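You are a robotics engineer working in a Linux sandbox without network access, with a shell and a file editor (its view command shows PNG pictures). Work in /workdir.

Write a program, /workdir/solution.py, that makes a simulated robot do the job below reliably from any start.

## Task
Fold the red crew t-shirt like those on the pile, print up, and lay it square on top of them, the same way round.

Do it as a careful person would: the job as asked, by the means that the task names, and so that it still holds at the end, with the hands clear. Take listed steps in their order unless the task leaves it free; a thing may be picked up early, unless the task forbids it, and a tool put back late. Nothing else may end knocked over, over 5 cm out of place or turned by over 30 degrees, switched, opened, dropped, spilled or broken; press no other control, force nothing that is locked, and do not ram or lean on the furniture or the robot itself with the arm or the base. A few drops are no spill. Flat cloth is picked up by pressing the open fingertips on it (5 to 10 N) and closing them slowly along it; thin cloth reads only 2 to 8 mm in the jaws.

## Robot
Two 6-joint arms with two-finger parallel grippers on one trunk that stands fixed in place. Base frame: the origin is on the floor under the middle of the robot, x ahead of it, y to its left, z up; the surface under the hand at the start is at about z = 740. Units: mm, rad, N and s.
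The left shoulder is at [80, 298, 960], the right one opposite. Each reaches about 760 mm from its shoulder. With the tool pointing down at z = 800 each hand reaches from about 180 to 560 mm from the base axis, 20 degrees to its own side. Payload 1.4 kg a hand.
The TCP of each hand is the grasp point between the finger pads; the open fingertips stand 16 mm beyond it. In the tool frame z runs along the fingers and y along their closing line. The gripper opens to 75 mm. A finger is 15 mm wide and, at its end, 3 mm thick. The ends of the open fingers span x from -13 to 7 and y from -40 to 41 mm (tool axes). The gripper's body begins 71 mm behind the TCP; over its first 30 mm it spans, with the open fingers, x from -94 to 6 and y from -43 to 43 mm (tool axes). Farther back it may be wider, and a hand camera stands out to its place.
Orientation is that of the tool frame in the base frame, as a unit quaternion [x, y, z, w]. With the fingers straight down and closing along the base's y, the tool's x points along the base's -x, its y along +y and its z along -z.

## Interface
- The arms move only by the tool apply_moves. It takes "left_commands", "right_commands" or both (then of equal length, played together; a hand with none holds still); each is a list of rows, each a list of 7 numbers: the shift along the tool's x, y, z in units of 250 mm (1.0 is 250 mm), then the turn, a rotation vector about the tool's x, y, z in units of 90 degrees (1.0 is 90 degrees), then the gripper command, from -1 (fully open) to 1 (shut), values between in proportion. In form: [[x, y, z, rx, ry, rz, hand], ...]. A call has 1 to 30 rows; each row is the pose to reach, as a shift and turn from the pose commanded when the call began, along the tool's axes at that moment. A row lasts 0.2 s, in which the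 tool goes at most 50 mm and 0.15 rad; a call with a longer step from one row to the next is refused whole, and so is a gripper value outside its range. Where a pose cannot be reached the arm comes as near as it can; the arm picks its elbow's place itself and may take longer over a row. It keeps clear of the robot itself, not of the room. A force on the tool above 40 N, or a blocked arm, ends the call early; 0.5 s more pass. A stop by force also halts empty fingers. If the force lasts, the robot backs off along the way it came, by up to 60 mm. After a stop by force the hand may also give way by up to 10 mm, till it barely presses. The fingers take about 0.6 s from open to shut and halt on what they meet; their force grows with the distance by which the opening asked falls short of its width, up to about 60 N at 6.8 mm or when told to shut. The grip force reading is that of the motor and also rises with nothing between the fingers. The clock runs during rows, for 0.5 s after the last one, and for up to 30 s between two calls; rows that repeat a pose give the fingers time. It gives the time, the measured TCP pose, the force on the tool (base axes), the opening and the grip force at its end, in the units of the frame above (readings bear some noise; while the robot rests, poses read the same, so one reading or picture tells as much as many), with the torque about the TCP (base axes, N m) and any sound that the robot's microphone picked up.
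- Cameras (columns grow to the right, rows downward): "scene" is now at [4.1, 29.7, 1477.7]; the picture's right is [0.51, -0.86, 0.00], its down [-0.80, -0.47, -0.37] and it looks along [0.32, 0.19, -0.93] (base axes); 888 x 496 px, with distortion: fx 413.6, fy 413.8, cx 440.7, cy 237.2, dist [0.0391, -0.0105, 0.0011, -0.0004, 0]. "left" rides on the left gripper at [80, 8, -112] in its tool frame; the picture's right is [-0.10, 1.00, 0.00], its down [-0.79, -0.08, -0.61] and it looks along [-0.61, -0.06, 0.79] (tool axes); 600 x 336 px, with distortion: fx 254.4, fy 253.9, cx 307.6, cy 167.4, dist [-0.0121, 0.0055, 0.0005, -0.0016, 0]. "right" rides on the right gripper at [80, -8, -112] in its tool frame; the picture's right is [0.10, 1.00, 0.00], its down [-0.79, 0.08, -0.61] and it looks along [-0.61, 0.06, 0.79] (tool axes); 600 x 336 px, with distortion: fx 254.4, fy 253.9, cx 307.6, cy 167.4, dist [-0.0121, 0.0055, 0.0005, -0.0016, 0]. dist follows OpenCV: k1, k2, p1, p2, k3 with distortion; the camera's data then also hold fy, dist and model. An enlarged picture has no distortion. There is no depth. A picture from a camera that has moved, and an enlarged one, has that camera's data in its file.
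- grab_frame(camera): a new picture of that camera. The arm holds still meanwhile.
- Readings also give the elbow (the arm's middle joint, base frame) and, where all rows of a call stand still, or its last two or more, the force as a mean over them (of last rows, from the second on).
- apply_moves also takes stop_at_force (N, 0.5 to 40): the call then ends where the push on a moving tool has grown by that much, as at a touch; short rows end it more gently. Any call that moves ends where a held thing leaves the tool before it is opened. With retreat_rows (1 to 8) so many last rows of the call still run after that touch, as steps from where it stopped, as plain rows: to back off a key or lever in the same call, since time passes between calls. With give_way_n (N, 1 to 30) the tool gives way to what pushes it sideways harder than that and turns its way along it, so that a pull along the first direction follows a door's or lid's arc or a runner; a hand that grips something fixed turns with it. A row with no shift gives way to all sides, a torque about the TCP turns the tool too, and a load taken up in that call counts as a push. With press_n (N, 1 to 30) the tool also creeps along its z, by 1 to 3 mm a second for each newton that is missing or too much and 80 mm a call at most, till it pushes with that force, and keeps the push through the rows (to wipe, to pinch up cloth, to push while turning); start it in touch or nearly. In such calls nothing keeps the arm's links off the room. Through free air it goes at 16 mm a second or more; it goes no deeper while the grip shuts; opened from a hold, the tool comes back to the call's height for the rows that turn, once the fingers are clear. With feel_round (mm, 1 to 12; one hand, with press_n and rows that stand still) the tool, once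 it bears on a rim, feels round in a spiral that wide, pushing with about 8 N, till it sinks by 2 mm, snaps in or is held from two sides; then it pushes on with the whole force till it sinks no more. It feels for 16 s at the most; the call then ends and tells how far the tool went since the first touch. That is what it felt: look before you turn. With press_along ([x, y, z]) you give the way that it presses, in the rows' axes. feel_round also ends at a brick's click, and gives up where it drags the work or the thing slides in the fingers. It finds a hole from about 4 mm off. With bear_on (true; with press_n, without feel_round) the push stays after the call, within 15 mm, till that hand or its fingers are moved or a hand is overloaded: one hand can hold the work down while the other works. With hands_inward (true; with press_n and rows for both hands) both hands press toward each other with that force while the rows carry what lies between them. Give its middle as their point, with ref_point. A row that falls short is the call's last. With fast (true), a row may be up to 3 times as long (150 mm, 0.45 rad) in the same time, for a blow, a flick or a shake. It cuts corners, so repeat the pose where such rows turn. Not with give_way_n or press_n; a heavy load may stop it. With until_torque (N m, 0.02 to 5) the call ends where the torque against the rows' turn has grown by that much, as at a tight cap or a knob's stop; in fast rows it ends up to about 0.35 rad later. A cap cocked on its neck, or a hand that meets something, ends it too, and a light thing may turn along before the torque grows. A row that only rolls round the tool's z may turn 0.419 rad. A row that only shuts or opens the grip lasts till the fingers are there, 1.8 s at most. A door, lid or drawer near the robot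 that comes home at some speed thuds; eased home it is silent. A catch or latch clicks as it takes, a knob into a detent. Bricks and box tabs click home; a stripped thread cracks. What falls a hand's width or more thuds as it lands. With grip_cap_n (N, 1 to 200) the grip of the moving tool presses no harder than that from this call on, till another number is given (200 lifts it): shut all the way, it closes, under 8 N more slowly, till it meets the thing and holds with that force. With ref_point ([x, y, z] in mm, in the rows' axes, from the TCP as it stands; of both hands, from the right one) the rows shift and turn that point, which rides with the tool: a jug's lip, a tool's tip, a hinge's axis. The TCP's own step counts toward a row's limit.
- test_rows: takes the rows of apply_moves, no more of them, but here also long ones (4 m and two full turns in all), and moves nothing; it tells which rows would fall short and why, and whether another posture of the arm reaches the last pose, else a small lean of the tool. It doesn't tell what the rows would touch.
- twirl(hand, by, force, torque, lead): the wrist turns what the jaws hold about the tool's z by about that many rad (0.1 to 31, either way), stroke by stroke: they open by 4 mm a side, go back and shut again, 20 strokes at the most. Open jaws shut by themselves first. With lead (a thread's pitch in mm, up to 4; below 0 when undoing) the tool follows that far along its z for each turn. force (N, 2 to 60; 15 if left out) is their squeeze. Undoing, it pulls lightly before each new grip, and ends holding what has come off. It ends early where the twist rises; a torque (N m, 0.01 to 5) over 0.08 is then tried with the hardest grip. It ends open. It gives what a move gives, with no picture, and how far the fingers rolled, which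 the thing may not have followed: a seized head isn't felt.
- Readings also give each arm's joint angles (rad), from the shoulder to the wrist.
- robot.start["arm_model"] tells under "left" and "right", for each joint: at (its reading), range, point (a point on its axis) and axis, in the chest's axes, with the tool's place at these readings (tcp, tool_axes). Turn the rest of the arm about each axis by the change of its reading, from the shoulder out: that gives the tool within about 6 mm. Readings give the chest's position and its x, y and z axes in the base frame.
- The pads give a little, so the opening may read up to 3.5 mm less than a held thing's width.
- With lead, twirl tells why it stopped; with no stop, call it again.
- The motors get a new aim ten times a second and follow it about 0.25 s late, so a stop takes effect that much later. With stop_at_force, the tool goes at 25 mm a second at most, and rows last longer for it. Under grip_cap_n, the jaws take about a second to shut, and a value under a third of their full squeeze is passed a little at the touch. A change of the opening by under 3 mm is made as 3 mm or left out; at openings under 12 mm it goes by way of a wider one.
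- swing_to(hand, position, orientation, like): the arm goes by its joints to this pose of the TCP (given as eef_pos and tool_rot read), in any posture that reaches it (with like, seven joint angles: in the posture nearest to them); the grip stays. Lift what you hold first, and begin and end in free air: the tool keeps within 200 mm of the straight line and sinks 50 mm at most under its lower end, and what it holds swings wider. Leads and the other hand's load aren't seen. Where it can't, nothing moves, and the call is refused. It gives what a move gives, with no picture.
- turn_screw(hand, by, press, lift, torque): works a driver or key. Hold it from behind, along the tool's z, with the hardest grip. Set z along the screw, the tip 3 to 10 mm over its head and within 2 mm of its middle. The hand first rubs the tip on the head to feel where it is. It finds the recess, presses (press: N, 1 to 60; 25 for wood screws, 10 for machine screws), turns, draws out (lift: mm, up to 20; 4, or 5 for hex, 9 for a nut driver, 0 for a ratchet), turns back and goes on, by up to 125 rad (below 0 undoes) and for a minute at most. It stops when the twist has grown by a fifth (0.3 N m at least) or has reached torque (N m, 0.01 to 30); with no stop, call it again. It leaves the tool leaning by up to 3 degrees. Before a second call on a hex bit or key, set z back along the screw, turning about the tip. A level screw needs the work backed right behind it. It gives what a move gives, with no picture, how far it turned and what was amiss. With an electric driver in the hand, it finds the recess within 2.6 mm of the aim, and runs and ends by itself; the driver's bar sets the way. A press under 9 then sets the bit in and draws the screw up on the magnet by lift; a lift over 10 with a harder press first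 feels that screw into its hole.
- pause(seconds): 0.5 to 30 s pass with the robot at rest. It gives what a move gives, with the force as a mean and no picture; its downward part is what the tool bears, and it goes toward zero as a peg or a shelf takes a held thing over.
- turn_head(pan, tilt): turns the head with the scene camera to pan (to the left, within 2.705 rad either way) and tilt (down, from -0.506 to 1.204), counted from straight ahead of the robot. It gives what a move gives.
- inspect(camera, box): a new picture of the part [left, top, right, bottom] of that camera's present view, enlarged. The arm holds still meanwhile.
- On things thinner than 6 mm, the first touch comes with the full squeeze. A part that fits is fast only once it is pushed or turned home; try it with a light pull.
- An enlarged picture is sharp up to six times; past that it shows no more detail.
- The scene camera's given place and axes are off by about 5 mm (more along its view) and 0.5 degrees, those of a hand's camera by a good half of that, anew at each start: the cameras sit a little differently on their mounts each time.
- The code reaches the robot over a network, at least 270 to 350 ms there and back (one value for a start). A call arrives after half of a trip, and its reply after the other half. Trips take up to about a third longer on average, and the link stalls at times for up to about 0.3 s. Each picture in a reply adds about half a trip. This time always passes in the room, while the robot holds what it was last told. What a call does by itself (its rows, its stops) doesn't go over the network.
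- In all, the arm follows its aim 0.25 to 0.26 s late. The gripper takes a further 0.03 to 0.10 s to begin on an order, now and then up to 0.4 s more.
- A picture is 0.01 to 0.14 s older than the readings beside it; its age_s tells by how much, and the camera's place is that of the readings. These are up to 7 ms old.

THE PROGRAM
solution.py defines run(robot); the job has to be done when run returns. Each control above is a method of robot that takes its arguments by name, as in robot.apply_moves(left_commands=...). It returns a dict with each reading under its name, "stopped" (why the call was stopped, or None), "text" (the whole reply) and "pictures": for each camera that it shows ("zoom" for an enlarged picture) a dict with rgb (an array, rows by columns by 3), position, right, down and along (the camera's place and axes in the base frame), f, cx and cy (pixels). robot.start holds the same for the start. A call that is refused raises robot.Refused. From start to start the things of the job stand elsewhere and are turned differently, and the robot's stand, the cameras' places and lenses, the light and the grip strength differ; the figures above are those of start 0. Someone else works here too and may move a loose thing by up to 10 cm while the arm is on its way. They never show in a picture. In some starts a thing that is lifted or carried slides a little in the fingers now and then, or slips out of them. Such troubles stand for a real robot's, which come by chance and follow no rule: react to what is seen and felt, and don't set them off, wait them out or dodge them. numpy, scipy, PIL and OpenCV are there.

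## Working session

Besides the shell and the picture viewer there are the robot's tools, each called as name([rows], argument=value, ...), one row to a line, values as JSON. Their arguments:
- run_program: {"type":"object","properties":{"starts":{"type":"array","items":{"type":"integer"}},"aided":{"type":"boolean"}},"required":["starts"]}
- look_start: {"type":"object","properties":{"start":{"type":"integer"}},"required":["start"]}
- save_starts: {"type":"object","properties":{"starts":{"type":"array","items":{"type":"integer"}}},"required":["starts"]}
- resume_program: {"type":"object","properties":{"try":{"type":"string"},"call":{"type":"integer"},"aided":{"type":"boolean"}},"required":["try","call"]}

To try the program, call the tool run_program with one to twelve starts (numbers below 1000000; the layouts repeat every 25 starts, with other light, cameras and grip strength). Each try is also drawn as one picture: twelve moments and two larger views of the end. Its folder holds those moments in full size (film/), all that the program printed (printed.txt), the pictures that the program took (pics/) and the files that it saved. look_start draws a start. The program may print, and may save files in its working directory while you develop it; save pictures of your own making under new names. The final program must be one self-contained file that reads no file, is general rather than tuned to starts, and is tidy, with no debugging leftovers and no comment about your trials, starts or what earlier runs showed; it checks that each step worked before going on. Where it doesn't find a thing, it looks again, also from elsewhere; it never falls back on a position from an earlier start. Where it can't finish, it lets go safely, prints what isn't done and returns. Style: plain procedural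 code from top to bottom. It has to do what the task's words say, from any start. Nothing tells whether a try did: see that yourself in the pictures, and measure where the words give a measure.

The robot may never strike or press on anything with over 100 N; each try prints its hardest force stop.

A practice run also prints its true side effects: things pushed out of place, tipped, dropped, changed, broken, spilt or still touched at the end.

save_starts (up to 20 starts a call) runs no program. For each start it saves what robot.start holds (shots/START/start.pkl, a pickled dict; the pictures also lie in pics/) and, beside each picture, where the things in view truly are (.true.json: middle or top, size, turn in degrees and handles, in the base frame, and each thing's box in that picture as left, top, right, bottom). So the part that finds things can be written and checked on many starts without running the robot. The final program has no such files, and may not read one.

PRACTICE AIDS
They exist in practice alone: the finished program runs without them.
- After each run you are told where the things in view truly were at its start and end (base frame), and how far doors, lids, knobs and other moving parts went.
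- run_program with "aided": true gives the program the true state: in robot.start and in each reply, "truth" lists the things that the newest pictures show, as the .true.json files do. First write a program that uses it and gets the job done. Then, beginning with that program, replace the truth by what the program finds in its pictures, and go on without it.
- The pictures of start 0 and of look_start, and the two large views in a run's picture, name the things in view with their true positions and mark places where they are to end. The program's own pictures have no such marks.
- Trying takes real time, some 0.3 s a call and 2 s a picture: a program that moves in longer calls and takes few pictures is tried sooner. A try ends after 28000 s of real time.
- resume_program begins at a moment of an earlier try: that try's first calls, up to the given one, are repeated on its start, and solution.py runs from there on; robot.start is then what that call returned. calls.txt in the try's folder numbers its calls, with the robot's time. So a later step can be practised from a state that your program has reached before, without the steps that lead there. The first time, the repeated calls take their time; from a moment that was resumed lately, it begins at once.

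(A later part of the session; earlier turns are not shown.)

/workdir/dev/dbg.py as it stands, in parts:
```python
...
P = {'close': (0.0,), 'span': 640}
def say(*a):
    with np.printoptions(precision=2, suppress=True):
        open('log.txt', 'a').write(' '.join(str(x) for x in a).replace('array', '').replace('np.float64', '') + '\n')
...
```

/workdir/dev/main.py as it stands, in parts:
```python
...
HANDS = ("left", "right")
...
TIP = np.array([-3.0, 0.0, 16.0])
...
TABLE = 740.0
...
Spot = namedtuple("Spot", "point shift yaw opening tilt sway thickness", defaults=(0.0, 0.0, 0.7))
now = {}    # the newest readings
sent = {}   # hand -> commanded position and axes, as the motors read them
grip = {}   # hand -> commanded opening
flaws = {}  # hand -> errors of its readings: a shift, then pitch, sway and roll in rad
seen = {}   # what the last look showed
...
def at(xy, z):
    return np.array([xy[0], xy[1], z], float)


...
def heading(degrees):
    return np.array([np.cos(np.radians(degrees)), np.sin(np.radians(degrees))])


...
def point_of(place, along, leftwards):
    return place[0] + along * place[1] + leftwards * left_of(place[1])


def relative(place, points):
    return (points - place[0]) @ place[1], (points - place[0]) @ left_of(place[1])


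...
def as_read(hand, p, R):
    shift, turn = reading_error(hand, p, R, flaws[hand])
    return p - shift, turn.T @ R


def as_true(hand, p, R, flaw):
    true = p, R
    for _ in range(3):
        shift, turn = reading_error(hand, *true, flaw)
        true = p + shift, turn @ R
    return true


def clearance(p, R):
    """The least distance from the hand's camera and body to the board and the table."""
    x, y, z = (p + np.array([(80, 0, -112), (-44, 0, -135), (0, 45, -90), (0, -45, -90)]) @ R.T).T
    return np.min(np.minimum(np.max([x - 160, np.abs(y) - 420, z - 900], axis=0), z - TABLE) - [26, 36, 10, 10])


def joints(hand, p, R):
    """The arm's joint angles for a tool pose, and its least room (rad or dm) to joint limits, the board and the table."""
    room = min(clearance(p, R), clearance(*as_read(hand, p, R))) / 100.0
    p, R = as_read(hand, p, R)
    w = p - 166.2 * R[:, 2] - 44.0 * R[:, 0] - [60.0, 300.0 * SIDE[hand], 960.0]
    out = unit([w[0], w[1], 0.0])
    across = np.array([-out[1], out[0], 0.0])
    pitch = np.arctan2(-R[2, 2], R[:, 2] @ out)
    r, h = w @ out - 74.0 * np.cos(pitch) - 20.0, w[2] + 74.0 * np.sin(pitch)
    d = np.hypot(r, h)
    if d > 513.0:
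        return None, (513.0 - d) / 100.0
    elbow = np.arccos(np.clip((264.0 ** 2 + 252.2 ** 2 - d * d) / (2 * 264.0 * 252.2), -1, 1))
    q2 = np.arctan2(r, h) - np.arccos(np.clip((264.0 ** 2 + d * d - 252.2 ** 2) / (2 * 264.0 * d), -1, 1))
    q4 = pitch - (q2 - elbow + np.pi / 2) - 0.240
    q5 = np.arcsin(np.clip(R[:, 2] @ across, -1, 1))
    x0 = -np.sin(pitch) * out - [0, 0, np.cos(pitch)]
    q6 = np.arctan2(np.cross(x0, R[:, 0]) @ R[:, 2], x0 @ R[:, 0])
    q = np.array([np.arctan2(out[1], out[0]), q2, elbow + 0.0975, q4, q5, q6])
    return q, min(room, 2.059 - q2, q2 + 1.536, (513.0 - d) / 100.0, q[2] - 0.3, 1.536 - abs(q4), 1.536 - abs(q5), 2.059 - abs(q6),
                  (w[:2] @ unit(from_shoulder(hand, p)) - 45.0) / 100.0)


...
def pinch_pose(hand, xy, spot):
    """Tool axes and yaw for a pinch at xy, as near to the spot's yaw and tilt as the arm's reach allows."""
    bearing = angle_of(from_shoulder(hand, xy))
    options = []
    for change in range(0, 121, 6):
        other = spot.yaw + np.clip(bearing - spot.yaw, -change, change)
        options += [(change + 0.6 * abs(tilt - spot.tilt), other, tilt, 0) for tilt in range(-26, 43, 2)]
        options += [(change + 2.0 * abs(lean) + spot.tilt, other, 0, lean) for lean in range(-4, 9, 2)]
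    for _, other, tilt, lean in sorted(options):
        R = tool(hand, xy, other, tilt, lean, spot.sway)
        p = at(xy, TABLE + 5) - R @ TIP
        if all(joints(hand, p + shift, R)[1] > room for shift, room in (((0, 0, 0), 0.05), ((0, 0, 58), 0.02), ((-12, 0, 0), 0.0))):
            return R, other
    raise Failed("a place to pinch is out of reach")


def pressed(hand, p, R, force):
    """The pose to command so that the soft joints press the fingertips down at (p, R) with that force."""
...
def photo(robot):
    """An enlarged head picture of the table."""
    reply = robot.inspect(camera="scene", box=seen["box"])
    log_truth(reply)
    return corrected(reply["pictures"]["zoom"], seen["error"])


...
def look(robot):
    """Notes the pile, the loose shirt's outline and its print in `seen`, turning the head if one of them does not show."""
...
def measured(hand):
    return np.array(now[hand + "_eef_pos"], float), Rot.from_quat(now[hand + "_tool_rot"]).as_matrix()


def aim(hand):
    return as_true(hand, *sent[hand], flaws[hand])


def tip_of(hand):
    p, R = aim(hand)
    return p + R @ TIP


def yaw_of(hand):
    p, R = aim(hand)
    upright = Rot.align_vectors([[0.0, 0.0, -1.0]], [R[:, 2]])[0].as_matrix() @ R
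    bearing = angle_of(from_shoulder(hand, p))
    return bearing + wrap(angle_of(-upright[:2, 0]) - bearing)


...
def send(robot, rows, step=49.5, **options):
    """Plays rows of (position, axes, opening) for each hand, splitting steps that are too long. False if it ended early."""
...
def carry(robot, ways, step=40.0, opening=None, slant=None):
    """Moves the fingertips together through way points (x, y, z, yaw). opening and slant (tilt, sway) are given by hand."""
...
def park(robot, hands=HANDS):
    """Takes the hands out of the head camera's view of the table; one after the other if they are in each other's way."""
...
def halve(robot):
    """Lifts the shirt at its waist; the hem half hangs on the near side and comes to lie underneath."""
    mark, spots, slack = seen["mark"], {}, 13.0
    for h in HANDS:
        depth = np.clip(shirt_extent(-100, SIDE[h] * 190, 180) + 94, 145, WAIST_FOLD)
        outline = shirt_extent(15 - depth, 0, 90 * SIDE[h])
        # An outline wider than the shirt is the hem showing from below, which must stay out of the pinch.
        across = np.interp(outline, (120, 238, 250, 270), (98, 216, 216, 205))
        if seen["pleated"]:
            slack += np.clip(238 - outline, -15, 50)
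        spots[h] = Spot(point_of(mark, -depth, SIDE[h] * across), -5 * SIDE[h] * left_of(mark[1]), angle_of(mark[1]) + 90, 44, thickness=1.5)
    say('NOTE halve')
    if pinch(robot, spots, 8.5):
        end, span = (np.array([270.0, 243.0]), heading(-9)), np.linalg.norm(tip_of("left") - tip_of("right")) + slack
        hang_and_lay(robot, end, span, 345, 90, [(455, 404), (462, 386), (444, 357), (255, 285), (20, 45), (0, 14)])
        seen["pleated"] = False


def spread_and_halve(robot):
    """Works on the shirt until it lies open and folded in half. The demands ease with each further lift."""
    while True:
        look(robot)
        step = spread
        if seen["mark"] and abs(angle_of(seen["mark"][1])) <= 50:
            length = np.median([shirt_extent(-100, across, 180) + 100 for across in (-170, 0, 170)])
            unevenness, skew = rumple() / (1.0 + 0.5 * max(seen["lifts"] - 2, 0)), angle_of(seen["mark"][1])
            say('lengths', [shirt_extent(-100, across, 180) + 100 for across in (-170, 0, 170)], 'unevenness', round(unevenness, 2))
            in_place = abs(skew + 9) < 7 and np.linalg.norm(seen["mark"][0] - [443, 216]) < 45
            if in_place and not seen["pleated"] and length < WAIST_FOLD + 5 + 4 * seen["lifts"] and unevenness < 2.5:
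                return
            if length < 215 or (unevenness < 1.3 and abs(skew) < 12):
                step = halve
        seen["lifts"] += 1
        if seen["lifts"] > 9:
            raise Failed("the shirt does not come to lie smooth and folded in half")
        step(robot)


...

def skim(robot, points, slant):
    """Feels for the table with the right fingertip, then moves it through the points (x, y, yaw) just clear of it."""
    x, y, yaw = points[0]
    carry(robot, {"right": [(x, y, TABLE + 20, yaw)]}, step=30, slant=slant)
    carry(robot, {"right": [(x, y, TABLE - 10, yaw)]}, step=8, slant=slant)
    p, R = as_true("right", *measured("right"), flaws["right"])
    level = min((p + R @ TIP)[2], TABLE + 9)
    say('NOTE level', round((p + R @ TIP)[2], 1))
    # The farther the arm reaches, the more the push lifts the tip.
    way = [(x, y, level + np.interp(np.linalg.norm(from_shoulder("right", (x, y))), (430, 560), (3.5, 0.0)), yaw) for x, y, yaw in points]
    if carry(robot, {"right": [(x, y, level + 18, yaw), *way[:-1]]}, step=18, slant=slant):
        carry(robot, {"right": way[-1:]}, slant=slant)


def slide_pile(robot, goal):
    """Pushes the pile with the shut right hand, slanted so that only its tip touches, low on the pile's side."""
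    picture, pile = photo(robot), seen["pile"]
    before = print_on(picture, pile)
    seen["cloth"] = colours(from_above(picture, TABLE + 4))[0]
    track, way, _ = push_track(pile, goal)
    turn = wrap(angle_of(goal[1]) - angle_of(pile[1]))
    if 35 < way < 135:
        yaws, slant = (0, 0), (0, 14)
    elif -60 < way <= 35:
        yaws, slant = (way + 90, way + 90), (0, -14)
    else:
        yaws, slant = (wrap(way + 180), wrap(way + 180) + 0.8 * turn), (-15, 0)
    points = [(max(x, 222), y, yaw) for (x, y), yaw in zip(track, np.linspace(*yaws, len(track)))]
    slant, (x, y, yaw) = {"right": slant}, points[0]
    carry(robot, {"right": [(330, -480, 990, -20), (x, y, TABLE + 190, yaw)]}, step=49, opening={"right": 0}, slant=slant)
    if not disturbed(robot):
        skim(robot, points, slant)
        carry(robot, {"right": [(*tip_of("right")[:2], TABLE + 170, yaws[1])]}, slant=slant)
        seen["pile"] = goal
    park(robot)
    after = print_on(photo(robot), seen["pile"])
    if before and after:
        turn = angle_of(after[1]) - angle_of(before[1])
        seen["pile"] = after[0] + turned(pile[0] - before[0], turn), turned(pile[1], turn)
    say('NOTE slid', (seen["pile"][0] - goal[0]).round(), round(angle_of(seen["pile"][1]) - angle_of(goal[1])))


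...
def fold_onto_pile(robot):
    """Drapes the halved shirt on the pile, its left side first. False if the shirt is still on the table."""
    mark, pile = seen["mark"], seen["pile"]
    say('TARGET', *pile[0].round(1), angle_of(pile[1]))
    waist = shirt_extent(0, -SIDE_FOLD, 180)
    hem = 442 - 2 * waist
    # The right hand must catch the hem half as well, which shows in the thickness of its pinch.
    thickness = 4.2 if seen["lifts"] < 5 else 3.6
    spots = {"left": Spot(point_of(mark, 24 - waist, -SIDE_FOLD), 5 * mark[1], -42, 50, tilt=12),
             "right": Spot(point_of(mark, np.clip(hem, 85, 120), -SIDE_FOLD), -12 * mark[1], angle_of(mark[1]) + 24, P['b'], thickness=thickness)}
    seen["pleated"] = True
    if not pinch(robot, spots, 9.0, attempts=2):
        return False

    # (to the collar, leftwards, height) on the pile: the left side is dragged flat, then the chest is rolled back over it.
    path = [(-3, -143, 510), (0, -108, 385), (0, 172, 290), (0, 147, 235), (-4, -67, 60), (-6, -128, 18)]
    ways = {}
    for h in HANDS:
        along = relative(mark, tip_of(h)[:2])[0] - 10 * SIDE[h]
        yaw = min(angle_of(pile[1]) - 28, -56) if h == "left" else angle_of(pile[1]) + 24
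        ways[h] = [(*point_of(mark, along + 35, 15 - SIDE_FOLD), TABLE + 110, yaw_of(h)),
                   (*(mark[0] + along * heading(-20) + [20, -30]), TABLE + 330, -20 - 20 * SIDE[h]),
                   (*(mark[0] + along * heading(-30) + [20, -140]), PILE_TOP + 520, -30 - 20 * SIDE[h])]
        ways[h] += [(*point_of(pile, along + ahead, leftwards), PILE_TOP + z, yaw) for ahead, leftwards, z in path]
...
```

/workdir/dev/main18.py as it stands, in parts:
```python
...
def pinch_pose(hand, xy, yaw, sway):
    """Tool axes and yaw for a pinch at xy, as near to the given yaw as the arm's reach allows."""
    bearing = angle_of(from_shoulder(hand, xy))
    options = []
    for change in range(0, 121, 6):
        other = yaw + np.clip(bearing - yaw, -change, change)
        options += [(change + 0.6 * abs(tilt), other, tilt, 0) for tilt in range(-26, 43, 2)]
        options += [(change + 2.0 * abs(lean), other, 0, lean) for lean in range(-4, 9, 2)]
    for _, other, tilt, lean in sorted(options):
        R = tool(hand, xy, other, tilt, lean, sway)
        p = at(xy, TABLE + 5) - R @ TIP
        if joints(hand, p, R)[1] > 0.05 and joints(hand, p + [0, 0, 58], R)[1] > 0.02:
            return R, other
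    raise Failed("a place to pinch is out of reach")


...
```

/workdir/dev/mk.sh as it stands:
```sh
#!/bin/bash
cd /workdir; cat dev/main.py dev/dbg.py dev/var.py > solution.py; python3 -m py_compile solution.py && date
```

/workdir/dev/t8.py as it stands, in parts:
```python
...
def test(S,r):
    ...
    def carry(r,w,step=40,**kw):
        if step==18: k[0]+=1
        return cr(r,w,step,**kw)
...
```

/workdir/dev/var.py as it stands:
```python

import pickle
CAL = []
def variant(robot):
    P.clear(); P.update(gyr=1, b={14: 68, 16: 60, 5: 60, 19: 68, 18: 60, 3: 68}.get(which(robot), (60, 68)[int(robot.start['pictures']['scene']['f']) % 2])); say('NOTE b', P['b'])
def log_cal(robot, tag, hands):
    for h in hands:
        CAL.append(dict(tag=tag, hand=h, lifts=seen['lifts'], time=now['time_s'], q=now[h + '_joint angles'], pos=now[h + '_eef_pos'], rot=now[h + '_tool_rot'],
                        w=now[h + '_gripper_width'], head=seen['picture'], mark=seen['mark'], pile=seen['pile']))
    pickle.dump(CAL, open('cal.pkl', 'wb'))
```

View /tmp/a.png

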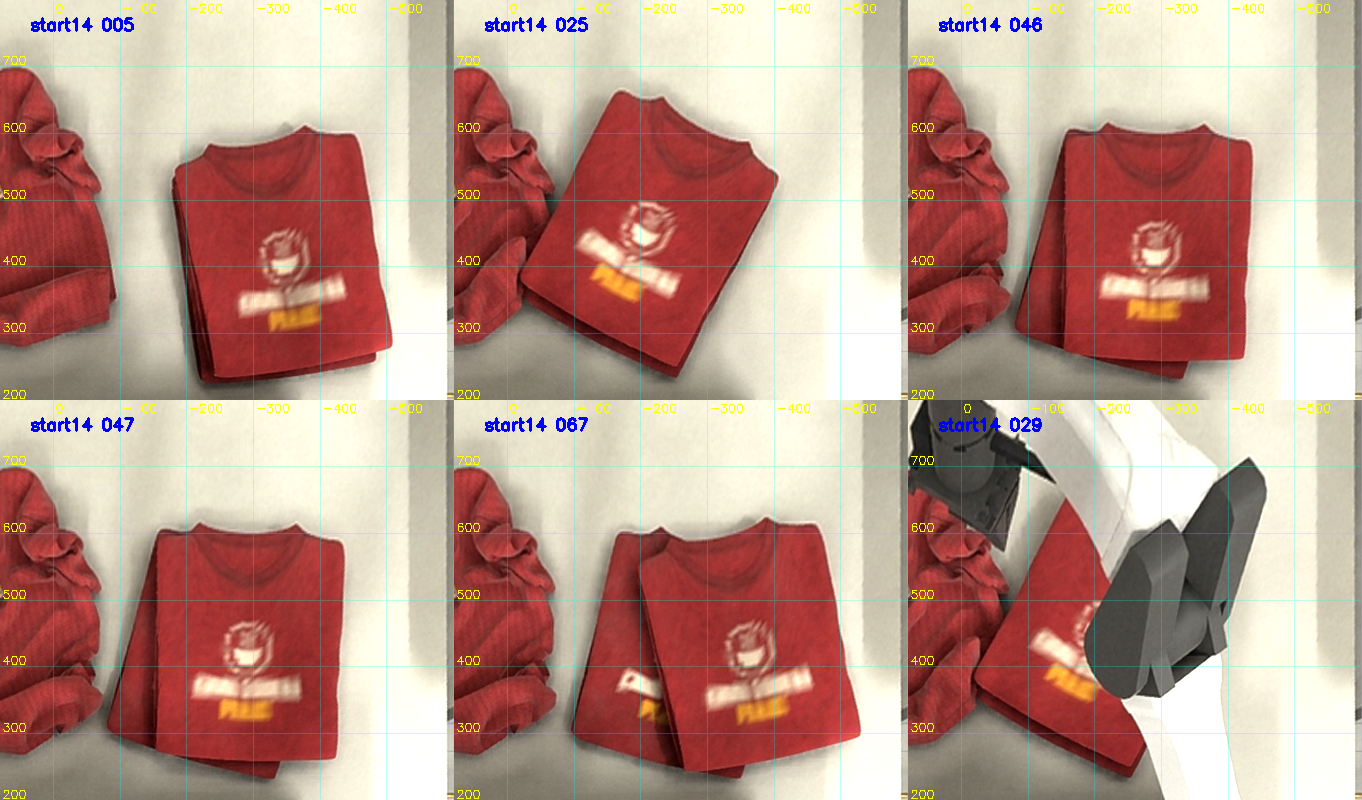

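```bash
cd /workdir && cat > dev/p4.py <<'E'

def run(robot):
    now.update(robot.start); seen.update(lifts=0, pleated=False); P['gyr'] = 1
    for hand in HANDS:
        sent[hand], grip[hand], flaws[hand] = measured(hand), 75.0, np.zeros(6)
    look(robot); pile = seen['pile']
    carry(robot, {"right": [(330, -480, 990, -20), (*pile[0], TABLE + 120, 10)]}, step=49, opening={"right": 0})
    for a, l in [(-120, l) for l in (175, 155, 148, 142, 136, 130, 120, 100, 50, 0)] + [(0, l) for l in (0, -100, -125, -135, -142, -149, -175)] + [(a, 0) for a in (-160, -175, -185, -195, -220)]:
        xy = point_of(pile, a, l); out = []
        carry(robot, {"right": [(*tip_of('right')[:2], 815, 10), (*xy, 815, 10), (*xy, 785, 10)]}, step=20)
        for z in (775, 765, 755, 745, 732):
            carry(robot, {"right": [(*xy, z, 10)]}, step=10)
            p, R = measured('right'); t = p + R @ TIP
            out.append(f"{t[2]:.1f}(F{now['right_force'][2]:.0f})")
        say(a, l, np.round(relative(pile, t[:2])), *out)
    carry(robot, {"right": [(*tip_of('right')[:2], 900, 10)]}); park(robot); photo(robot)
E
cat dev/main.py dev/dbg.py dev/var.py dev/p4.py > solution.py
```

```text
(no output)
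```

run_program(starts=[14,4], aided=true)

```text
start 14: the program ran to its end; ended at 216 s after 140 calls; force stops 0; side effects: none; picture: runs/024_start14/film.png
truly, at the start (base frame, mm): red crew t-shirt middle [471.0, 136.0, 757.0], its own corners (two of the hem, then the upper outer ends) [[247.0, 280.0, 742.0], [333.0, -87.0, 742.0], [576.0, -51.0, 766.0], [505.0, 316.0, 753.0]], the middle of its top edge [648.0, 140.0, 742.0], 45% lying open; folded crew t-shirt middle [422.0, -346.0, 769.0], turned -80.0 degrees; folded crew t-shirt middle [424.0, -334.0, 749.0], turned -82.0 degrees
truly, at the end (base frame, mm): red crew t-shirt middle [471.0, 136.0, 757.0], its own corners (two of the hem, then the upper outer ends) [[247.0, 280.0, 742.0], [333.0, -87.0, 742.0], [576.0, -51.0, 766.0], [505.0, 316.0, 753.0]], the middle of its top edge [648.0, 140.0, 742.0], 45% lying open; folded crew t-shirt middle [424.0, -353.0, 769.0], turned -77.0 degrees; folded crew t-shirt middle [426.0, -343.0, 749.0], turned -80.0 degrees

start 4: the program ran to its end; ended at 211 s after 140 calls; force stops 3, the hardest at 49 N; side effects: none; picture: runs/024_start4/film.png
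truly, at the start (base frame, mm): red crew t-shirt middle [418.0, 141.0, 757.0], its own corners (two of the hem, then the upper outer ends) [[192.0, 282.0, 742.0], [284.0, -84.0, 742.0], [526.0, -45.0, 766.0], [450.0, 321.0, 753.0]], the middle of its top edge [595.0, 148.0, 742.0], 45% lying open; folded crew t-shirt middle [452.0, -348.0, 769.0], turned -88.0 degrees; folded crew t-shirt middle [458.0, -343.0, 749.0], turned -91.0 degrees
truly, at the end (base frame, mm): red crew t-shirt middle [418.0, 141.0, 757.0], its own corners (two of the hem, then the upper outer ends) [[192.0, 282.0, 742.0], [284.0, -84.0, 742.0], [526.0, -45.0, 766.0], [450.0, 321.0, 753.0]], the middle of its top edge [595.0, 148.0, 742.0], 45% lying open
truly, parts that move: top steel drawer unit drawer slides from 0 (shut) to 445 (open) mm: 0 at the start, 0 to 0 on the way, 0 at the end
```

```bash
cd /workdir; grep -hv own_corners runs/024_start{14,4}/log.txt | cut -c1-200
```

```text
camera [ 160.   415.5  890.   160.  -403.5  890. ] [-0.12 -0.44  0.49 -0.66  0.05 -0.15] 0.4614637612584678
   truth {centre: [422, -346, 769], yaw: -80}
   truth {centre: [424, -334, 749], yaw: -82}
pile (([ 422.25, -345.24]), 10.053160844112233) 11.151913118334638
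-120 175 [-118.  176.] 777.9(F1) 768.6(F0) 759.1(F1) 748.0(F2) 736.4(F5)
-120 155 [-117.  160.] 778.0(F1) 768.4(F0) 758.8(F0) 751.0(F4) 737.2(F4)
-120 148 [-118.  150.] 778.3(F2) 768.7(F1) 757.9(F1) 755.9(F9) 753.7(F21)
-120 142 [-118.  146.] 777.8(F1) 769.2(F2) 760.3(F5) 756.2(F10) 753.8(F20)
-120 136 [-118.  140.] 777.6(F2) 768.0(F0) 759.7(F3) 756.2(F9) 754.1(F22)
-120 130 [-119.  134.] 778.3(F1) 771.3(F2) 761.3(F3) 756.0(F8) 753.8(F20)
-120 120 [-119.  122.] 777.6(F2) 773.5(F7) 771.3(F14) 769.4(F23) 764.8(F34)
-120 100 [-119.  102.] 777.9(F0) 773.7(F8) 771.5(F15) 769.4(F22) 765.5(F33)
-120 50 [-118.   50.] 778.1(F2) 773.8(F10) 771.9(F17) 769.8(F23) 765.9(F33)
-120 0 [-118.   -1.] 778.6(F2) 774.7(F9) 772.5(F16) 770.7(F22) 767.3(F32)
0 0 [ 3. -3.] 779.8(F-1) 775.7(F8) 773.4(F9) 772.0(F11) 769.9(F16)
0 -100 [   3. -103.] 780.3(F2) 776.9(F5) 775.5(F6) 774.1(F10) 772.2(F16)
0 -125 [   3. -127.] 781.1(F2) 778.4(F4) 776.5(F8) 774.4(F11) 772.7(F15)
0 -135 [   2. -138.] 780.7(F2) 777.9(F5) 776.3(F8) 774.7(F11) 773.1(F14)
0 -142 [   3. -144.] 781.0(F1) 778.0(F5) 776.3(F9) 775.0(F10) 773.1(F15)
0 -149 [   2. -152.] 781.5(F1) 778.3(F5) 776.8(F7) 775.1(F11) 773.5(F15)
0 -175 [   0. -178.] 777.9(F1) 769.3(F0) 759.5(F1) 749.0(F1) 742.4(F3)
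-160 0 [-161.   -2.] 778.0(F1) 773.0(F6) 770.3(F13) 768.4(F22) 765.2(F32)
-175 0 [-177.   -1.] 776.3(F2) 771.2(F5) 768.5(F11) 765.7(F17) 763.3(F27)
-185 0 [-193.    3.] 776.2(F3) 768.7(F4) 764.3(F4) 760.4(F8) 754.8(F14)
-195 0 [-194.   -1.] 776.8(F1) 766.5(F2) 763.1(F6) 759.4(F11) 754.3(F14)
-220 0 [-220.    0.] 777.1(F1) 767.5(F1) 759.0(F4) 756.0(F8) 754.6(F17)
   truth {centre: [424, -353, 769], yaw: -77}
   truth {centre: [426, -343, 749], yaw: -80}
camera [ 162.18  407.    890.    154.96 -414.    890.  ] [ 0.11  0.29  0.21  0.19 -0.15  1.27] 0.9240989698128966
pile (([ 452.14, -348.07]), 1.553399874136203) 12.462537812159505
-120 175 [-120.  179.] 779.1(F0) 769.1(F1) 758.7(F1) 747.8(F1) 740.2(F8)
-120 155 [-119.  159.] 778.1(F1) 768.7(F2) 758.2(F1) 748.0(F1) 740.0(F8)
-120 148 [-120.  152.] 777.9(F0) 768.3(F2) 758.0(F1) 747.6(F2) 739.8(F7)
-120 142 [-117.  149.] 776.9(F1) 767.4(F1) 757.8(F2) 751.5(F3) 740.2(F6)
-120 136 [-116.  144.] 777.2(F2) 768.3(F2) 758.5(F1) 750.9(F2) 740.0(F6)
-120 130 [-120.  134.] 777.6(F0) 767.5(F2) 759.3(F3) 758.9(F10) 758.5(F24)
-120 120 [-120.  124.] 778.7(F2) 775.0(F9) 774.3(F17) 773.7(F22) 770.8(F30)
-120 100 [-120.  103.] 778.6(F0) 775.0(F9) 774.2(F16) 773.5(F23) 770.6(F32)
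-120 50 [-118.   53.] 778.1(F4) 774.8(F10) 774.0(F15) 773.3(F22) 770.7(F33)
-120 0 [-119.    2.] 778.0(F1) 774.9(F7) 773.8(F16) 773.0(F24) 770.2(F31)
0 0 [ 4. -2.] 778.8(F1) 776.5(F9) 774.6(F9) 774.1(F13) 773.2(F17)
0 -100 [   3. -101.] 778.6(F1) 775.4(F7) 774.4(F8) 773.8(F12) 773.2(F17)
0 -125 [   2. -126.] 779.3(F1) 776.5(F3) 775.0(F7) 774.2(F10) 773.1(F15)
0 -135 [   2. -136.] 778.7(F0) 775.7(F4) 775.0(F7) 773.9(F11) 773.3(F15)
0 -142 [   8. -152.] 778.9(F1) 775.1(F3) 764.9(F1) 756.8(F2) 747.1(F3)
0 -149 [   4. -152.] 778.5(F0) 768.3(F1) 758.1(F-0) 748.8(F0) 741.4(F1)
0 -175 [   0. -176.] 779.1(F-0) 767.7(F0) 758.4(F1) 747.8(F0) 739.8(F4)
   EXTRA stopped in row 2 (right hand): the force on the tool passed its limit at 43 N (the readings are from after the stop); the commanded pose is now the measured one {}
-160 0 [-164.   -1.] 777.8(F0) 774.5(F9) 773.3(F19) 771.9(F29) 776.0(F5)
   EXTRA stopped in row 2 (right hand): the force on the tool passed its limit at 49 N (the readings are from after the stop); the commanded pose is now the measured one {}
-175 0 [-174.   -1.] 774.9(F5) 773.0(F14) 771.9(F25) 769.8(F35) 776.1(F4)
   EXTRA stopped in row 2 (right hand): the force on the tool passed its limit at 45 N (the readings are from after the stop); the commanded pose is now the measured one {}
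-185 0 [-184.    1.] 776.2(F6) 773.5(F17) 769.0(F19) 765.4(F30) 770.3(F8)
-195 0 [-195.   -1.] 771.8(F1) 767.2(F4) 764.9(F17) 761.6(F25) 757.7(F32)
-220 0 [-212.   -3.] 769.2(F1) 761.0(F1) 759.5(F8) 757.1(F15) 754.4(F27)
```

```bash
cd /workdir && python3 - <<'E'
s=open('dev/main.py').read()
def rep(a,b):
    global s
    assert s.count(a)==1,(a,s.count(a)); s=s.replace(a,b)
a=s.index('def skim('); b=s.index('def slide_pile(')
s=s[:a]+'''def skim(robot, points, slant):
    """Feels for the table with the right fingertip, then steers it through the points (x, y, yaw) just clear of it."""
    x, y, yaw = points[0]
    carry(robot, {"right": [(x, y, TABLE + 20, yaw)]}, step=30, slant=slant)
    p, R = aim("right")
    send(robot, {"right": [(p - [0, 0, 20], R, 0.0), (*pressed("right", p - [0, 0, 22], R, 5.0), 0.0)]}, step=8)
    say('NOTE level', round(tip_height("right"), 1), round(now['right_force'][2]))
    height = min(tip_height("right"), TABLE + 8) + 4.5
    send(robot, {"right": [(p, R, 0.0)]})
    z = height - 1.0
    for x, y, yaw in points:
        if not carry(robot, {"right": [(x, y, z, yaw)]}, step=18, slant=slant):
            return
        say('skim', round(tip_height("right") - height + 4.5, 1), round(z - height, 1), round(now['right_force'][2]))
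        z = np.clip(z + 0.45 * (height - tip_height("right")), height - 7, height + 3)


'''+s[b:]
rep('''def yaw_of(hand):''','''def tip_height(hand):
    p, R = as_true(hand, *measured(hand), flaws[hand])
    return (p + R @ TIP)[2]


def yaw_of(hand):''')
rep('''    if d > 513.0:
        return None, (513.0 - d) / 100.0
''','')
rep("5 * mark[1], -42, 50, tilt=12),","5 * mark[1], -45, 50, tilt=8, thickness=2.4),")
rep("P['b']","62")
rep("np.array([270.0, 243.0])","np.array([275.0, 243.0])")
rep("[443, 216]","[444, 218]")
rep("path = [(-3, -143, 510), (0, -108, 385), (0, 172, 290), (0, 147, 235), (-4, -67, 60), (-6, -128, 18)]","path = [(-3, -140, 510), (0, -105, 385), (0, 177, 290), (0, 152, 235), (-4, -62, 60), (-6, -123, 18)]")
open('dev/main.py','w').write(s)
v=open('dev/var.py').read()
import re
v=re.sub(r"def variant\(robot\):\n.*\n","def variant(robot):\n    P.clear(); P.update(gyr=1)\n",v)
open('dev/var.py','w').write(v)
E
bash dev/mk.sh; PI=0.06 python3 dev/t8.py 11 2>&1 | tail -40 | cut -c1-200
```

```text
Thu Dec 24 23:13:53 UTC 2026
pinch left [333. 328.] 4 4 0
pinch right [ 392. -123.] 4 4 9
disturbed 0.0
pile (array([ 479.46109801, -356.04925644]), -4.457040063151035) 12.215004492856927
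rumple [492.8195391   85.24247235] -4 creases 224.0 shoulders 165.0 neck 191.0 seams 236.0
lengths [288.0, 301.0, 306.0] unevenness 0.18
NOTE halve
pinch left [335. 314.] 86 86 0
pinch right [ 302. -114.] 86 86 0
disturbed 0.0
pinch left [335. 314.] 86 86 0
pinch right [ 302. -114.] 86 86 0
pile (array([ 479.28266625, -356.17339775]), -4.878383588093665) 11.140259196845232
rumple [427.07019837 180.82362983] -5 creases 1244.0 shoulders 166.0 neck 195.0 seams 245.0
lengths [161.0, 163.0, 163.0] unevenness 0.41
disturbed 0.0
NOTE level 726.4 0
skim 3.4 -1.0 0
skim 3.9 -0.5 0
skim 4.1 -0.2 0
skim 4.3 -0.1 0
skim 4.4 0.0 0
skim 4.4 0.0 0
skim 4.4 0.1 0
skim 4.4 0.1 0
NOTE slid [ -26. -100.] 36
pile (array([ 473.41682235, -380.60684784]), -2.1169746223208215) 15.7897247708256
camera [ 163.55073529  419.5         890.          159.91985294 -408.5
  890.        ] [-0.06307957 -0.37828747 -0.56910473 -0.70765635  0.15522599  0.45604759] 0.6072788787889731
pile (array([ 473.41682235, -380.60684784]), -2.1169746223208215) 15.7897247708256
camera [ 163.55073529  419.5         890.          159.91985294 -408.5
  890.        ] [-0.06307957 -0.37828747 -0.56910473 -0.70765635  0.15522599  0.45604759] 0.6072788787889731
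pile (array([ 473.41682235, -380.60684784]), -2.1169746223208215) 15.7897247708256
camera [ 163.55073529  419.5         890.          159.91985294 -408.5
  890.        ] [-0.06307957 -0.37828747 -0.56910473 -0.70765635  0.15522599  0.45604759] 0.6072788787889731
pile (array([ 473.41682235, -380.60684784]), -2.1169746223208215) 15.7897247708256
Not done: the shirt or the pile is not in view
NOTE put back
cpu 3.0808379650115967
start 11 time 107.19999999999997
```

```bash
cd /workdir && sed -i 's/if step==18: k\[0\]+=1/if step==30: k[0]+=1/' dev/t8.py && PI=0.06 python3 dev/t8.py 11 2>&1 | grep -v skim | tail -22 | cut -c1-200; python3 - <<'E'
import types,numpy as np
S=types.ModuleType('S'); exec(open('/workdir/dev/main.py').read(),S.__dict__); S.say=lambda *a:None
for fl in ([0,0,0,0,0,0],[11,-4,0,.07,-.015,-.04],[11,0,0,.03,-.02,.06],[-4,3,0,-.04,0,-.04],[15,0,0,.09,.03,.08]):
    S.flaws['left']=np.array(fl,float); out=[]
    for x in (245,255,265,275,285):
        xy=np.array([x,110.]); R,yaw=S.pinch_pose('left',xy,S.Spot(xy,0,-45,50,tilt=8))
        p=S.at(xy,744)-R@S.TIP
        out.append((x,round(yaw),round(np.degrees(np.arcsin(R[:2,2]@S.heading(yaw)))),round(S.clearance(*S.as_read('left',*S.pressed('left',p,R,12))))))
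    print(fl,out)
E
```

```text
pinch right [ 302. -114.] 86 86 0
pile (array([ 479.28266625, -356.17339775]), -4.878383588093665) 11.140259196845232
rumple [427.07019837 180.82362983] -5 creases 1244.0 shoulders 166.0 neck 195.0 seams 245.0
lengths [161.0, 163.0, 163.0] unevenness 0.41
disturbed 0.0
NOTE level 726.4 0
NOTE slid [10.  4.] 0
pile (array([ 516.68389361, -270.30770279]), -37.44407482738615) 3.546860652083991
rumple [427.07200267 180.82534552] -5 creases 1264.0 shoulders 166.0 neck 194.0 seams 245.0
lengths [159.0, 163.0, 162.0] unevenness 0.42
TARGET 516.7 -270.3 -37.44407482738615
pinch left [280.  58.] -45 -45 8
pinch right [535.  36.] 19 19 22
disturbed 0.0
pinch left [280.  58.] -45 -45 8
pinch right [535.  36.] 19 19 22
NOTE check [-29. -17.] 5 [ 177. -202.  157. -160.]
disturbed 0.0
NOTE level 717.7 0
NOTE slid [-14. -52.] 9
cpu 4.2489001750946045
start 11 time 182.50000000000009
[0, 0, 0, 0, 0, 0] [(245, -45, -8, 9), (255, -45, -2, 8), (265, -45, 4, 7), (275, -45, 8, 10), (285, -45, 8, 19)]
[11, -4, 0, 0.07, -0.015, -0.04] [(245, -45, -16, 9), (255, -45, -10, 8), (265, -45, -4, 8), (275, -45, 2, 7), (285, -45, 8, 7)]
[11, 0, 0, 0.03, -0.02, 0.06] [(245, -45, -18, 11), (255, -45, -12, 10), (265, -45, -6, 8), (275, -45, 0, 7), (285, -45, 8, 3)]
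[-4, 3, 0, -0.04, 0, -0.04] [(245, -45, -8, 19), (255, -45, -2, 17), (265, -45, 4, 16), (275, -45, 8, 18), (285, -45, 8, 28)]
[15, 0, 0, 0.09, 0.03, 0.08] [(245, -45, -24, 11), (255, -45, -18, 10), (265, -45, -12, 9), (275, -45, -6, 9), (285, -45, 2, 5)]
```

```bash
cd /workdir && python3 - <<'E'
s=open('dev/main.py').read()
new="        if joints(hand, p, R)[1] > 0.05 and joints(hand, p + [0, 0, 58], R)[1] > 0.02:\n"
old="        if all(joints(hand, p + shift, R)[1] > room for shift, room in (((0, 0, 0), 0.05), ((0, 0, 58), 0.02), ((-12, 0, 0), 0.0))):\n"
assert old in s; s=s.replace(old,new)
open('dev/main.py','w').write(s)
E
bash dev/mk.sh
```

```text
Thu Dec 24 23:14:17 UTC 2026
```

run_program(starts=[14,18,26,28,29,30,31,32,33,35,36,38], aided=true)

```text
start 14: the program ran to its end; ended at 240 s after 111 calls; force stops 0; side effects: none; picture: runs/025_start14/film.png
truly, at the start (base frame, mm): red crew t-shirt middle [471.0, 136.0, 757.0], its own corners (two of the hem, then the upper outer ends) [[247.0, 280.0, 742.0], [333.0, -87.0, 742.0], [576.0, -51.0, 766.0], [505.0, 316.0, 753.0]], the middle of its top edge [648.0, 140.0, 742.0], 45% lying open; folded crew t-shirt middle [422.0, -346.0, 769.0], turned -80.0 degrees; folded crew t-shirt middle [424.0, -334.0, 749.0], turned -82.0 degrees
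truly, at the end (base frame, mm): red crew t-shirt middle [405.0, -346.0, 791.0], its own corners (two of the hem, then the upper outer ends) [[518.0, -350.0, 781.0], [560.0, -388.0, 793.0], [450.0, -286.0, 789.0], [453.0, -410.0, 783.0]], the middle of its top edge [576.0, -303.0, 781.0], 27% lying open; folded crew t-shirt middle [430.0, -342.0, 769.0], turned -84.0 degrees; folded crew t-shirt middle [429.0, -339.0, 749.0], turned -85.0 degrees

start 18: the program ran to its end; ended at 258 s after 122 calls; force stops 1, the hardest at 40 N; side effects: none; picture: runs/025_start18/film.png
truly, at the start (base frame, mm): red crew t-shirt middle [436.0, 8.0, 757.0], its own corners (two of the hem, then the upper outer ends) [[201.0, 133.0, 742.0], [317.0, -226.0, 742.0], [556.0, -170.0, 766.0], [456.0, 190.0, 753.0]], the middle of its top edge [612.0, 26.0, 742.0], 45% lying open; folded crew t-shirt middle [506.0, -504.0, 769.0], turned -85.0 degrees; folded crew t-shirt middle [509.0, -495.0, 749.0], turned -87.0 degrees
truly, at the end (base frame, mm): red crew t-shirt middle [494.0, -493.0, 791.0], its own corners (two of the hem, then the upper outer ends) [[662.0, -359.0, 770.0], [585.0, -467.0, 784.0], [493.0, -433.0, 794.0], [581.0, -530.0, 780.0]], the middle of its top edge [671.0, -459.0, 781.0], 28% lying open; folded crew t-shirt middle [510.0, -490.0, 769.0], turned -81.0 degrees; folded crew t-shirt middle [509.0, -488.0, 749.0], turned -84.0 degrees
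truly, parts that move: top steel drawer unit drawer slides from 0 (shut) to 445 (open) mm: 0 at the start, 0 to 0 on the way, 0 at the end; second steel drawer unit drawer slides from 0 (shut) to 445 (open) mm: 0 at the start, 0 to 0 on the way, 0 at the end
Not done: the shirt lies folded on the pile, but stands out beyond it

start 26: the program ran to its end; ended at 310 s after 163 calls; force stops 0; side effects: none; picture: runs/025_start26/film.png
truly, at the start (base frame, mm): red crew t-shirt middle [481.0, 16.0, 757.0], its own corners (two of the hem, then the upper outer ends) [[251.0, 149.0, 742.0], [354.0, -213.0, 742.0], [595.0, -166.0, 766.0], [508.0, 197.0, 753.0]], the middle of its top edge [658.0, 28.0, 742.0], 45% lying open; folded crew t-shirt middle [527.0, -475.0, 769.0], turned -89.0 degrees; folded crew t-shirt middle [532.0, -471.0, 749.0], turned -92.0 degrees
truly, at the end (base frame, mm): red crew t-shirt middle [501.0, -494.0, 790.0], its own corners (two of the hem, then the upper outer ends) [[656.0, -421.0, 781.0], [607.0, -513.0, 782.0], [540.0, -437.0, 789.0], [573.0, -557.0, 780.0]], the middle of its top edge [685.0, -474.0, 781.0], 28% lying open
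truly, parts that move: top steel drawer unit drawer slides from 0 (shut) to 445 (open) mm: 0 at the start, 0 to 0 on the way, 0 at the end
Not done: the shirt lies folded on the pile, but stands out beyond it

start 28: the program ran to its end; ended at 265 s after 127 calls; force stops 0; side effects: crew tee is still touched; picture: runs/025_start28/film.png
truly, at the start (base frame, mm): red crew t-shirt middle [444.0, 7.0, 757.0], its own corners (two of the hem, then the upper outer ends) [[208.0, 130.0, 742.0], [327.0, -228.0, 742.0], [566.0, -170.0, 766.0], [463.0, 189.0, 753.0]], the middle of its top edge [620.0, 27.0, 742.0], 45% lying open; folded crew t-shirt middle [393.0, -484.0, 769.0], turned -72.0 degrees; folded crew t-shirt middle [393.0, -482.0, 749.0], turned -74.0 degrees
truly, at the end (base frame, mm): red crew t-shirt middle [355.0, -487.0, 791.0], its own corners (two of the hem, then the upper outer ends) [[471.0, -412.0, 781.0], [476.0, -468.0, 785.0], [388.0, -404.0, 789.0], [434.0, -527.0, 780.0]], the middle of its top edge [534.0, -423.0, 781.0], 28% lying open; folded crew t-shirt middle [385.0, -473.0, 769.0], turned -72.0 degrees; folded crew t-shirt middle [393.0, -476.0, 749.0], turned -77.0 degrees
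truly, parts that move: top steel drawer unit drawer slides from 0 (shut) to 445 (open) mm: 0 at the start, 0 to 0 on the way, 0 at the end

start 29: the program ran to its end; ended at 221 s after 110 calls; force stops 0; side effects: none; picture: runs/025_start29/film.png
truly, at the start (base frame, mm): red crew t-shirt middle [418.0, 141.0, 757.0], its own corners (two of the hem, then the upper outer ends) [[192.0, 282.0, 742.0], [284.0, -84.0, 742.0], [526.0, -45.0, 766.0], [450.0, 321.0, 753.0]], the middle of its top edge [595.0, 148.0, 742.0], 45% lying open; folded crew t-shirt middle [452.0, -348.0, 769.0], turned -88.0 degrees; folded crew t-shirt middle [458.0, -343.0, 749.0], turned -91.0 degrees
truly, at the end (base frame, mm): red crew t-shirt middle [435.0, -348.0, 790.0], its own corners (two of the hem, then the upper outer ends) [[580.0, -283.0, 783.0], [537.0, -363.0, 792.0], [471.0, -287.0, 788.0], [518.0, -403.0, 780.0]], the middle of its top edge [628.0, -339.0, 781.0], 29% lying open
truly, parts that move: top steel drawer unit drawer slides from 0 (shut) to 445 (open) mm: 0 at the start, 0 to 0 on the way, 0 at the end

start 30: the program ran to its end; ended at 230 s after 110 calls; force stops 0; side effects: none; picture: runs/025_start30/film.png
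truly, at the start (base frame, mm): red crew t-shirt middle [476.0, 36.0, 757.0], its own corners (two of the hem, then the upper outer ends) [[243.0, 166.0, 742.0], [352.0, -195.0, 742.0], [593.0, -144.0, 766.0], [499.0, 218.0, 753.0]], the middle of its top edge [652.0, 51.0, 742.0], 46% lying open; folded crew t-shirt middle [424.0, -433.0, 769.0], turned -77.0 degrees
truly, at the end (base frame, mm): red crew t-shirt middle [420.0, -436.0, 790.0], its own corners (two of the hem, then the upper outer ends) [[563.0, -359.0, 781.0], [519.0, -434.0, 785.0], [449.0, -367.0, 789.0], [499.0, -489.0, 780.0]], the middle of its top edge [609.0, -405.0, 781.0], 28% lying open; folded crew t-shirt middle [445.0, -431.0, 769.0], turned -83.0 degrees; folded crew t-shirt middle [444.0, -427.0, 749.0], turned -83.0 degrees

start 31: the program ran to its end; ended at 265 s after 128 calls; force stops 0; side effects: none; picture: runs/025_start31/film.png
truly, at the start (base frame, mm): red crew t-shirt middle [414.0, 64.0, 757.0], its own corners (two of the hem, then the upper outer ends) [[189.0, 206.0, 742.0], [278.0, -161.0, 742.0], [521.0, -123.0, 766.0], [447.0, 244.0, 753.0]], the middle of its top edge [591.0, 70.0, 742.0], 46% lying open; folded crew t-shirt middle [359.0, -440.0, 769.0], turned -93.0 degrees; folded crew t-shirt middle [364.0, -440.0, 749.0], turned -95.0 degrees
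truly, at the end (base frame, mm): red crew t-shirt middle [328.0, -442.0, 791.0], its own corners (two of the hem, then the upper outer ends) [[480.0, -431.0, 781.0], [439.0, -483.0, 782.0], [375.0, -393.0, 789.0], [365.0, -528.0, 780.0]], the middle of its top edge [515.0, -454.0, 781.0], 28% lying open; folded crew t-shirt middle [360.0, -435.0, 769.0], turned -100.0 degrees; folded crew t-shirt middle [363.0, -437.0, 749.0], turned -104.0 degrees

start 32: the program ran to its end; ended at 230 s after 111 calls; force stops 0; side effects: none; picture: runs/025_start32/film.png
truly, at the start (base frame, mm): red crew t-shirt middle [470.0, -24.0, 757.0], its own corners (two of the hem, then the upper outer ends) [[243.0, 115.0, 742.0], [337.0, -250.0, 742.0], [579.0, -209.0, 766.0], [501.0, 156.0, 753.0]], the middle of its top edge [647.0, -16.0, 742.0], 45% lying open; folded crew t-shirt middle [470.0, -487.0, 769.0], turned -96.0 degrees; folded crew t-shirt middle [475.0, -489.0, 749.0], turned -98.0 degrees
truly, at the end (base frame, mm): red crew t-shirt middle [451.0, -491.0, 790.0], its own corners (two of the hem, then the upper outer ends) [[612.0, -430.0, 781.0], [563.0, -525.0, 788.0], [492.0, -435.0, 789.0], [524.0, -554.0, 780.0]], the middle of its top edge [638.0, -498.0, 781.0], 28% lying open; folded crew t-shirt middle [476.0, -482.0, 769.0], turned -94.0 degrees; folded crew t-shirt middle [481.0, -493.0, 749.0], turned -95.0 degrees

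start 33: the program ran to its end; ended at 229 s after 111 calls; force stops 0; side effects: none; picture: runs/025_start33/film.png
truly, at the start (base frame, mm): red crew t-shirt middle [414.0, -40.0, 757.0], its own corners (two of the hem, then the upper outer ends) [[180.0, 86.0, 742.0], [294.0, -273.0, 742.0], [534.0, -219.0, 766.0], [434.0, 142.0, 753.0]], the middle of its top edge [590.0, -22.0, 742.0], 45% lying open; folded crew t-shirt middle [478.0, -509.0, 769.0], turned -95.0 degrees; folded crew t-shirt middle [483.0, -512.0, 749.0], turned -98.0 degrees
truly, at the end (base frame, mm): red crew t-shirt middle [443.0, -505.0, 791.0], its own corners (two of the hem, then the upper outer ends) [[576.0, -495.0, 786.0], [533.0, -557.0, 797.0], [495.0, -446.0, 789.0], [508.0, -573.0, 780.0]], the middle of its top edge [633.0, -516.0, 781.0], 28% lying open; folded crew t-shirt middle [478.0, -502.0, 769.0], turned -96.0 degrees; folded crew t-shirt middle [483.0, -515.0, 749.0], turned -98.0 degrees

start 35: the program ran to its end; ended at 225 s after 110 calls; force stops 0; side effects: none; picture: runs/025_start35/film.png
truly, at the start (base frame, mm): red crew t-shirt middle [478.0, 133.0, 757.0], its own corners (two of the hem, then the upper outer ends) [[259.0, 284.0, 742.0], [334.0, -86.0, 742.0], [578.0, -58.0, 766.0], [518.0, 312.0, 753.0]], the middle of its top edge [655.0, 132.0, 742.0], 45% lying open; folded crew t-shirt middle [446.0, -322.0, 769.0], turned -82.0 degrees; folded crew t-shirt middle [448.0, -310.0, 749.0], turned -85.0 degrees
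truly, at the end (base frame, mm): red crew t-shirt middle [427.0, -335.0, 791.0], its own corners (two of the hem, then the upper outer ends) [[549.0, -269.0, 784.0], [535.0, -378.0, 796.0], [483.0, -272.0, 788.0], [512.0, -377.0, 780.0]], the middle of its top edge [614.0, -304.0, 781.0], 29% lying open

start 36: the program ran to its end; ended at 224 s after 110 calls; force stops 0; side effects: none; picture: runs/025_start36/film.png
truly, at the start (base frame, mm): red crew t-shirt middle [473.0, 103.0, 757.0], its own corners (two of the hem, then the upper outer ends) [[241.0, 234.0, 742.0], [348.0, -128.0, 742.0], [589.0, -78.0, 766.0], [497.0, 285.0, 753.0]], the middle of its top edge [649.0, 118.0, 742.0], 45% lying open; folded crew t-shirt middle [478.0, -356.0, 769.0], turned -95.0 degrees; folded crew t-shirt middle [483.0, -359.0, 749.0], turned -97.0 degrees
truly, at the end (base frame, mm): red crew t-shirt middle [456.0, -347.0, 791.0], its own corners (two of the hem, then the upper outer ends) [[600.0, -309.0, 781.0], [525.0, -384.0, 788.0], [500.0, -298.0, 788.0], [527.0, -407.0, 781.0]], the middle of its top edge [643.0, -363.0, 781.0], 29% lying open

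start 38: the program ran to its end; ended at 234 s after 110 calls; force stops 0; side effects: none; picture: runs/025_start38/film.png
truly, at the start (base frame, mm): red crew t-shirt middle [466.0, 126.0, 757.0], its own corners (two of the hem, then the upper outer ends) [[281.0, 317.0, 742.0], [281.0, -60.0, 742.0], [526.0, -81.0, 766.0], [541.0, 293.0, 753.0]], the middle of its top edge [640.0, 89.0, 742.0], 46% lying open; folded crew t-shirt middle [437.0, -398.0, 769.0], turned -93.0 degrees; folded crew t-shirt middle [442.0, -399.0, 749.0], turned -96.0 degrees
truly, at the end (base frame, mm): red crew t-shirt middle [429.0, -401.0, 791.0], its own corners (two of the hem, then the upper outer ends) [[585.0, -362.0, 781.0], [535.0, -436.0, 793.0], [474.0, -339.0, 789.0], [493.0, -474.0, 780.0]], the middle of its top edge [613.0, -411.0, 781.0], 27% lying open; folded crew t-shirt middle [449.0, -400.0, 769.0], turned -95.0 degrees; folded crew t-shirt middle [452.0, -411.0, 749.0], turned -96.0 degrees
```

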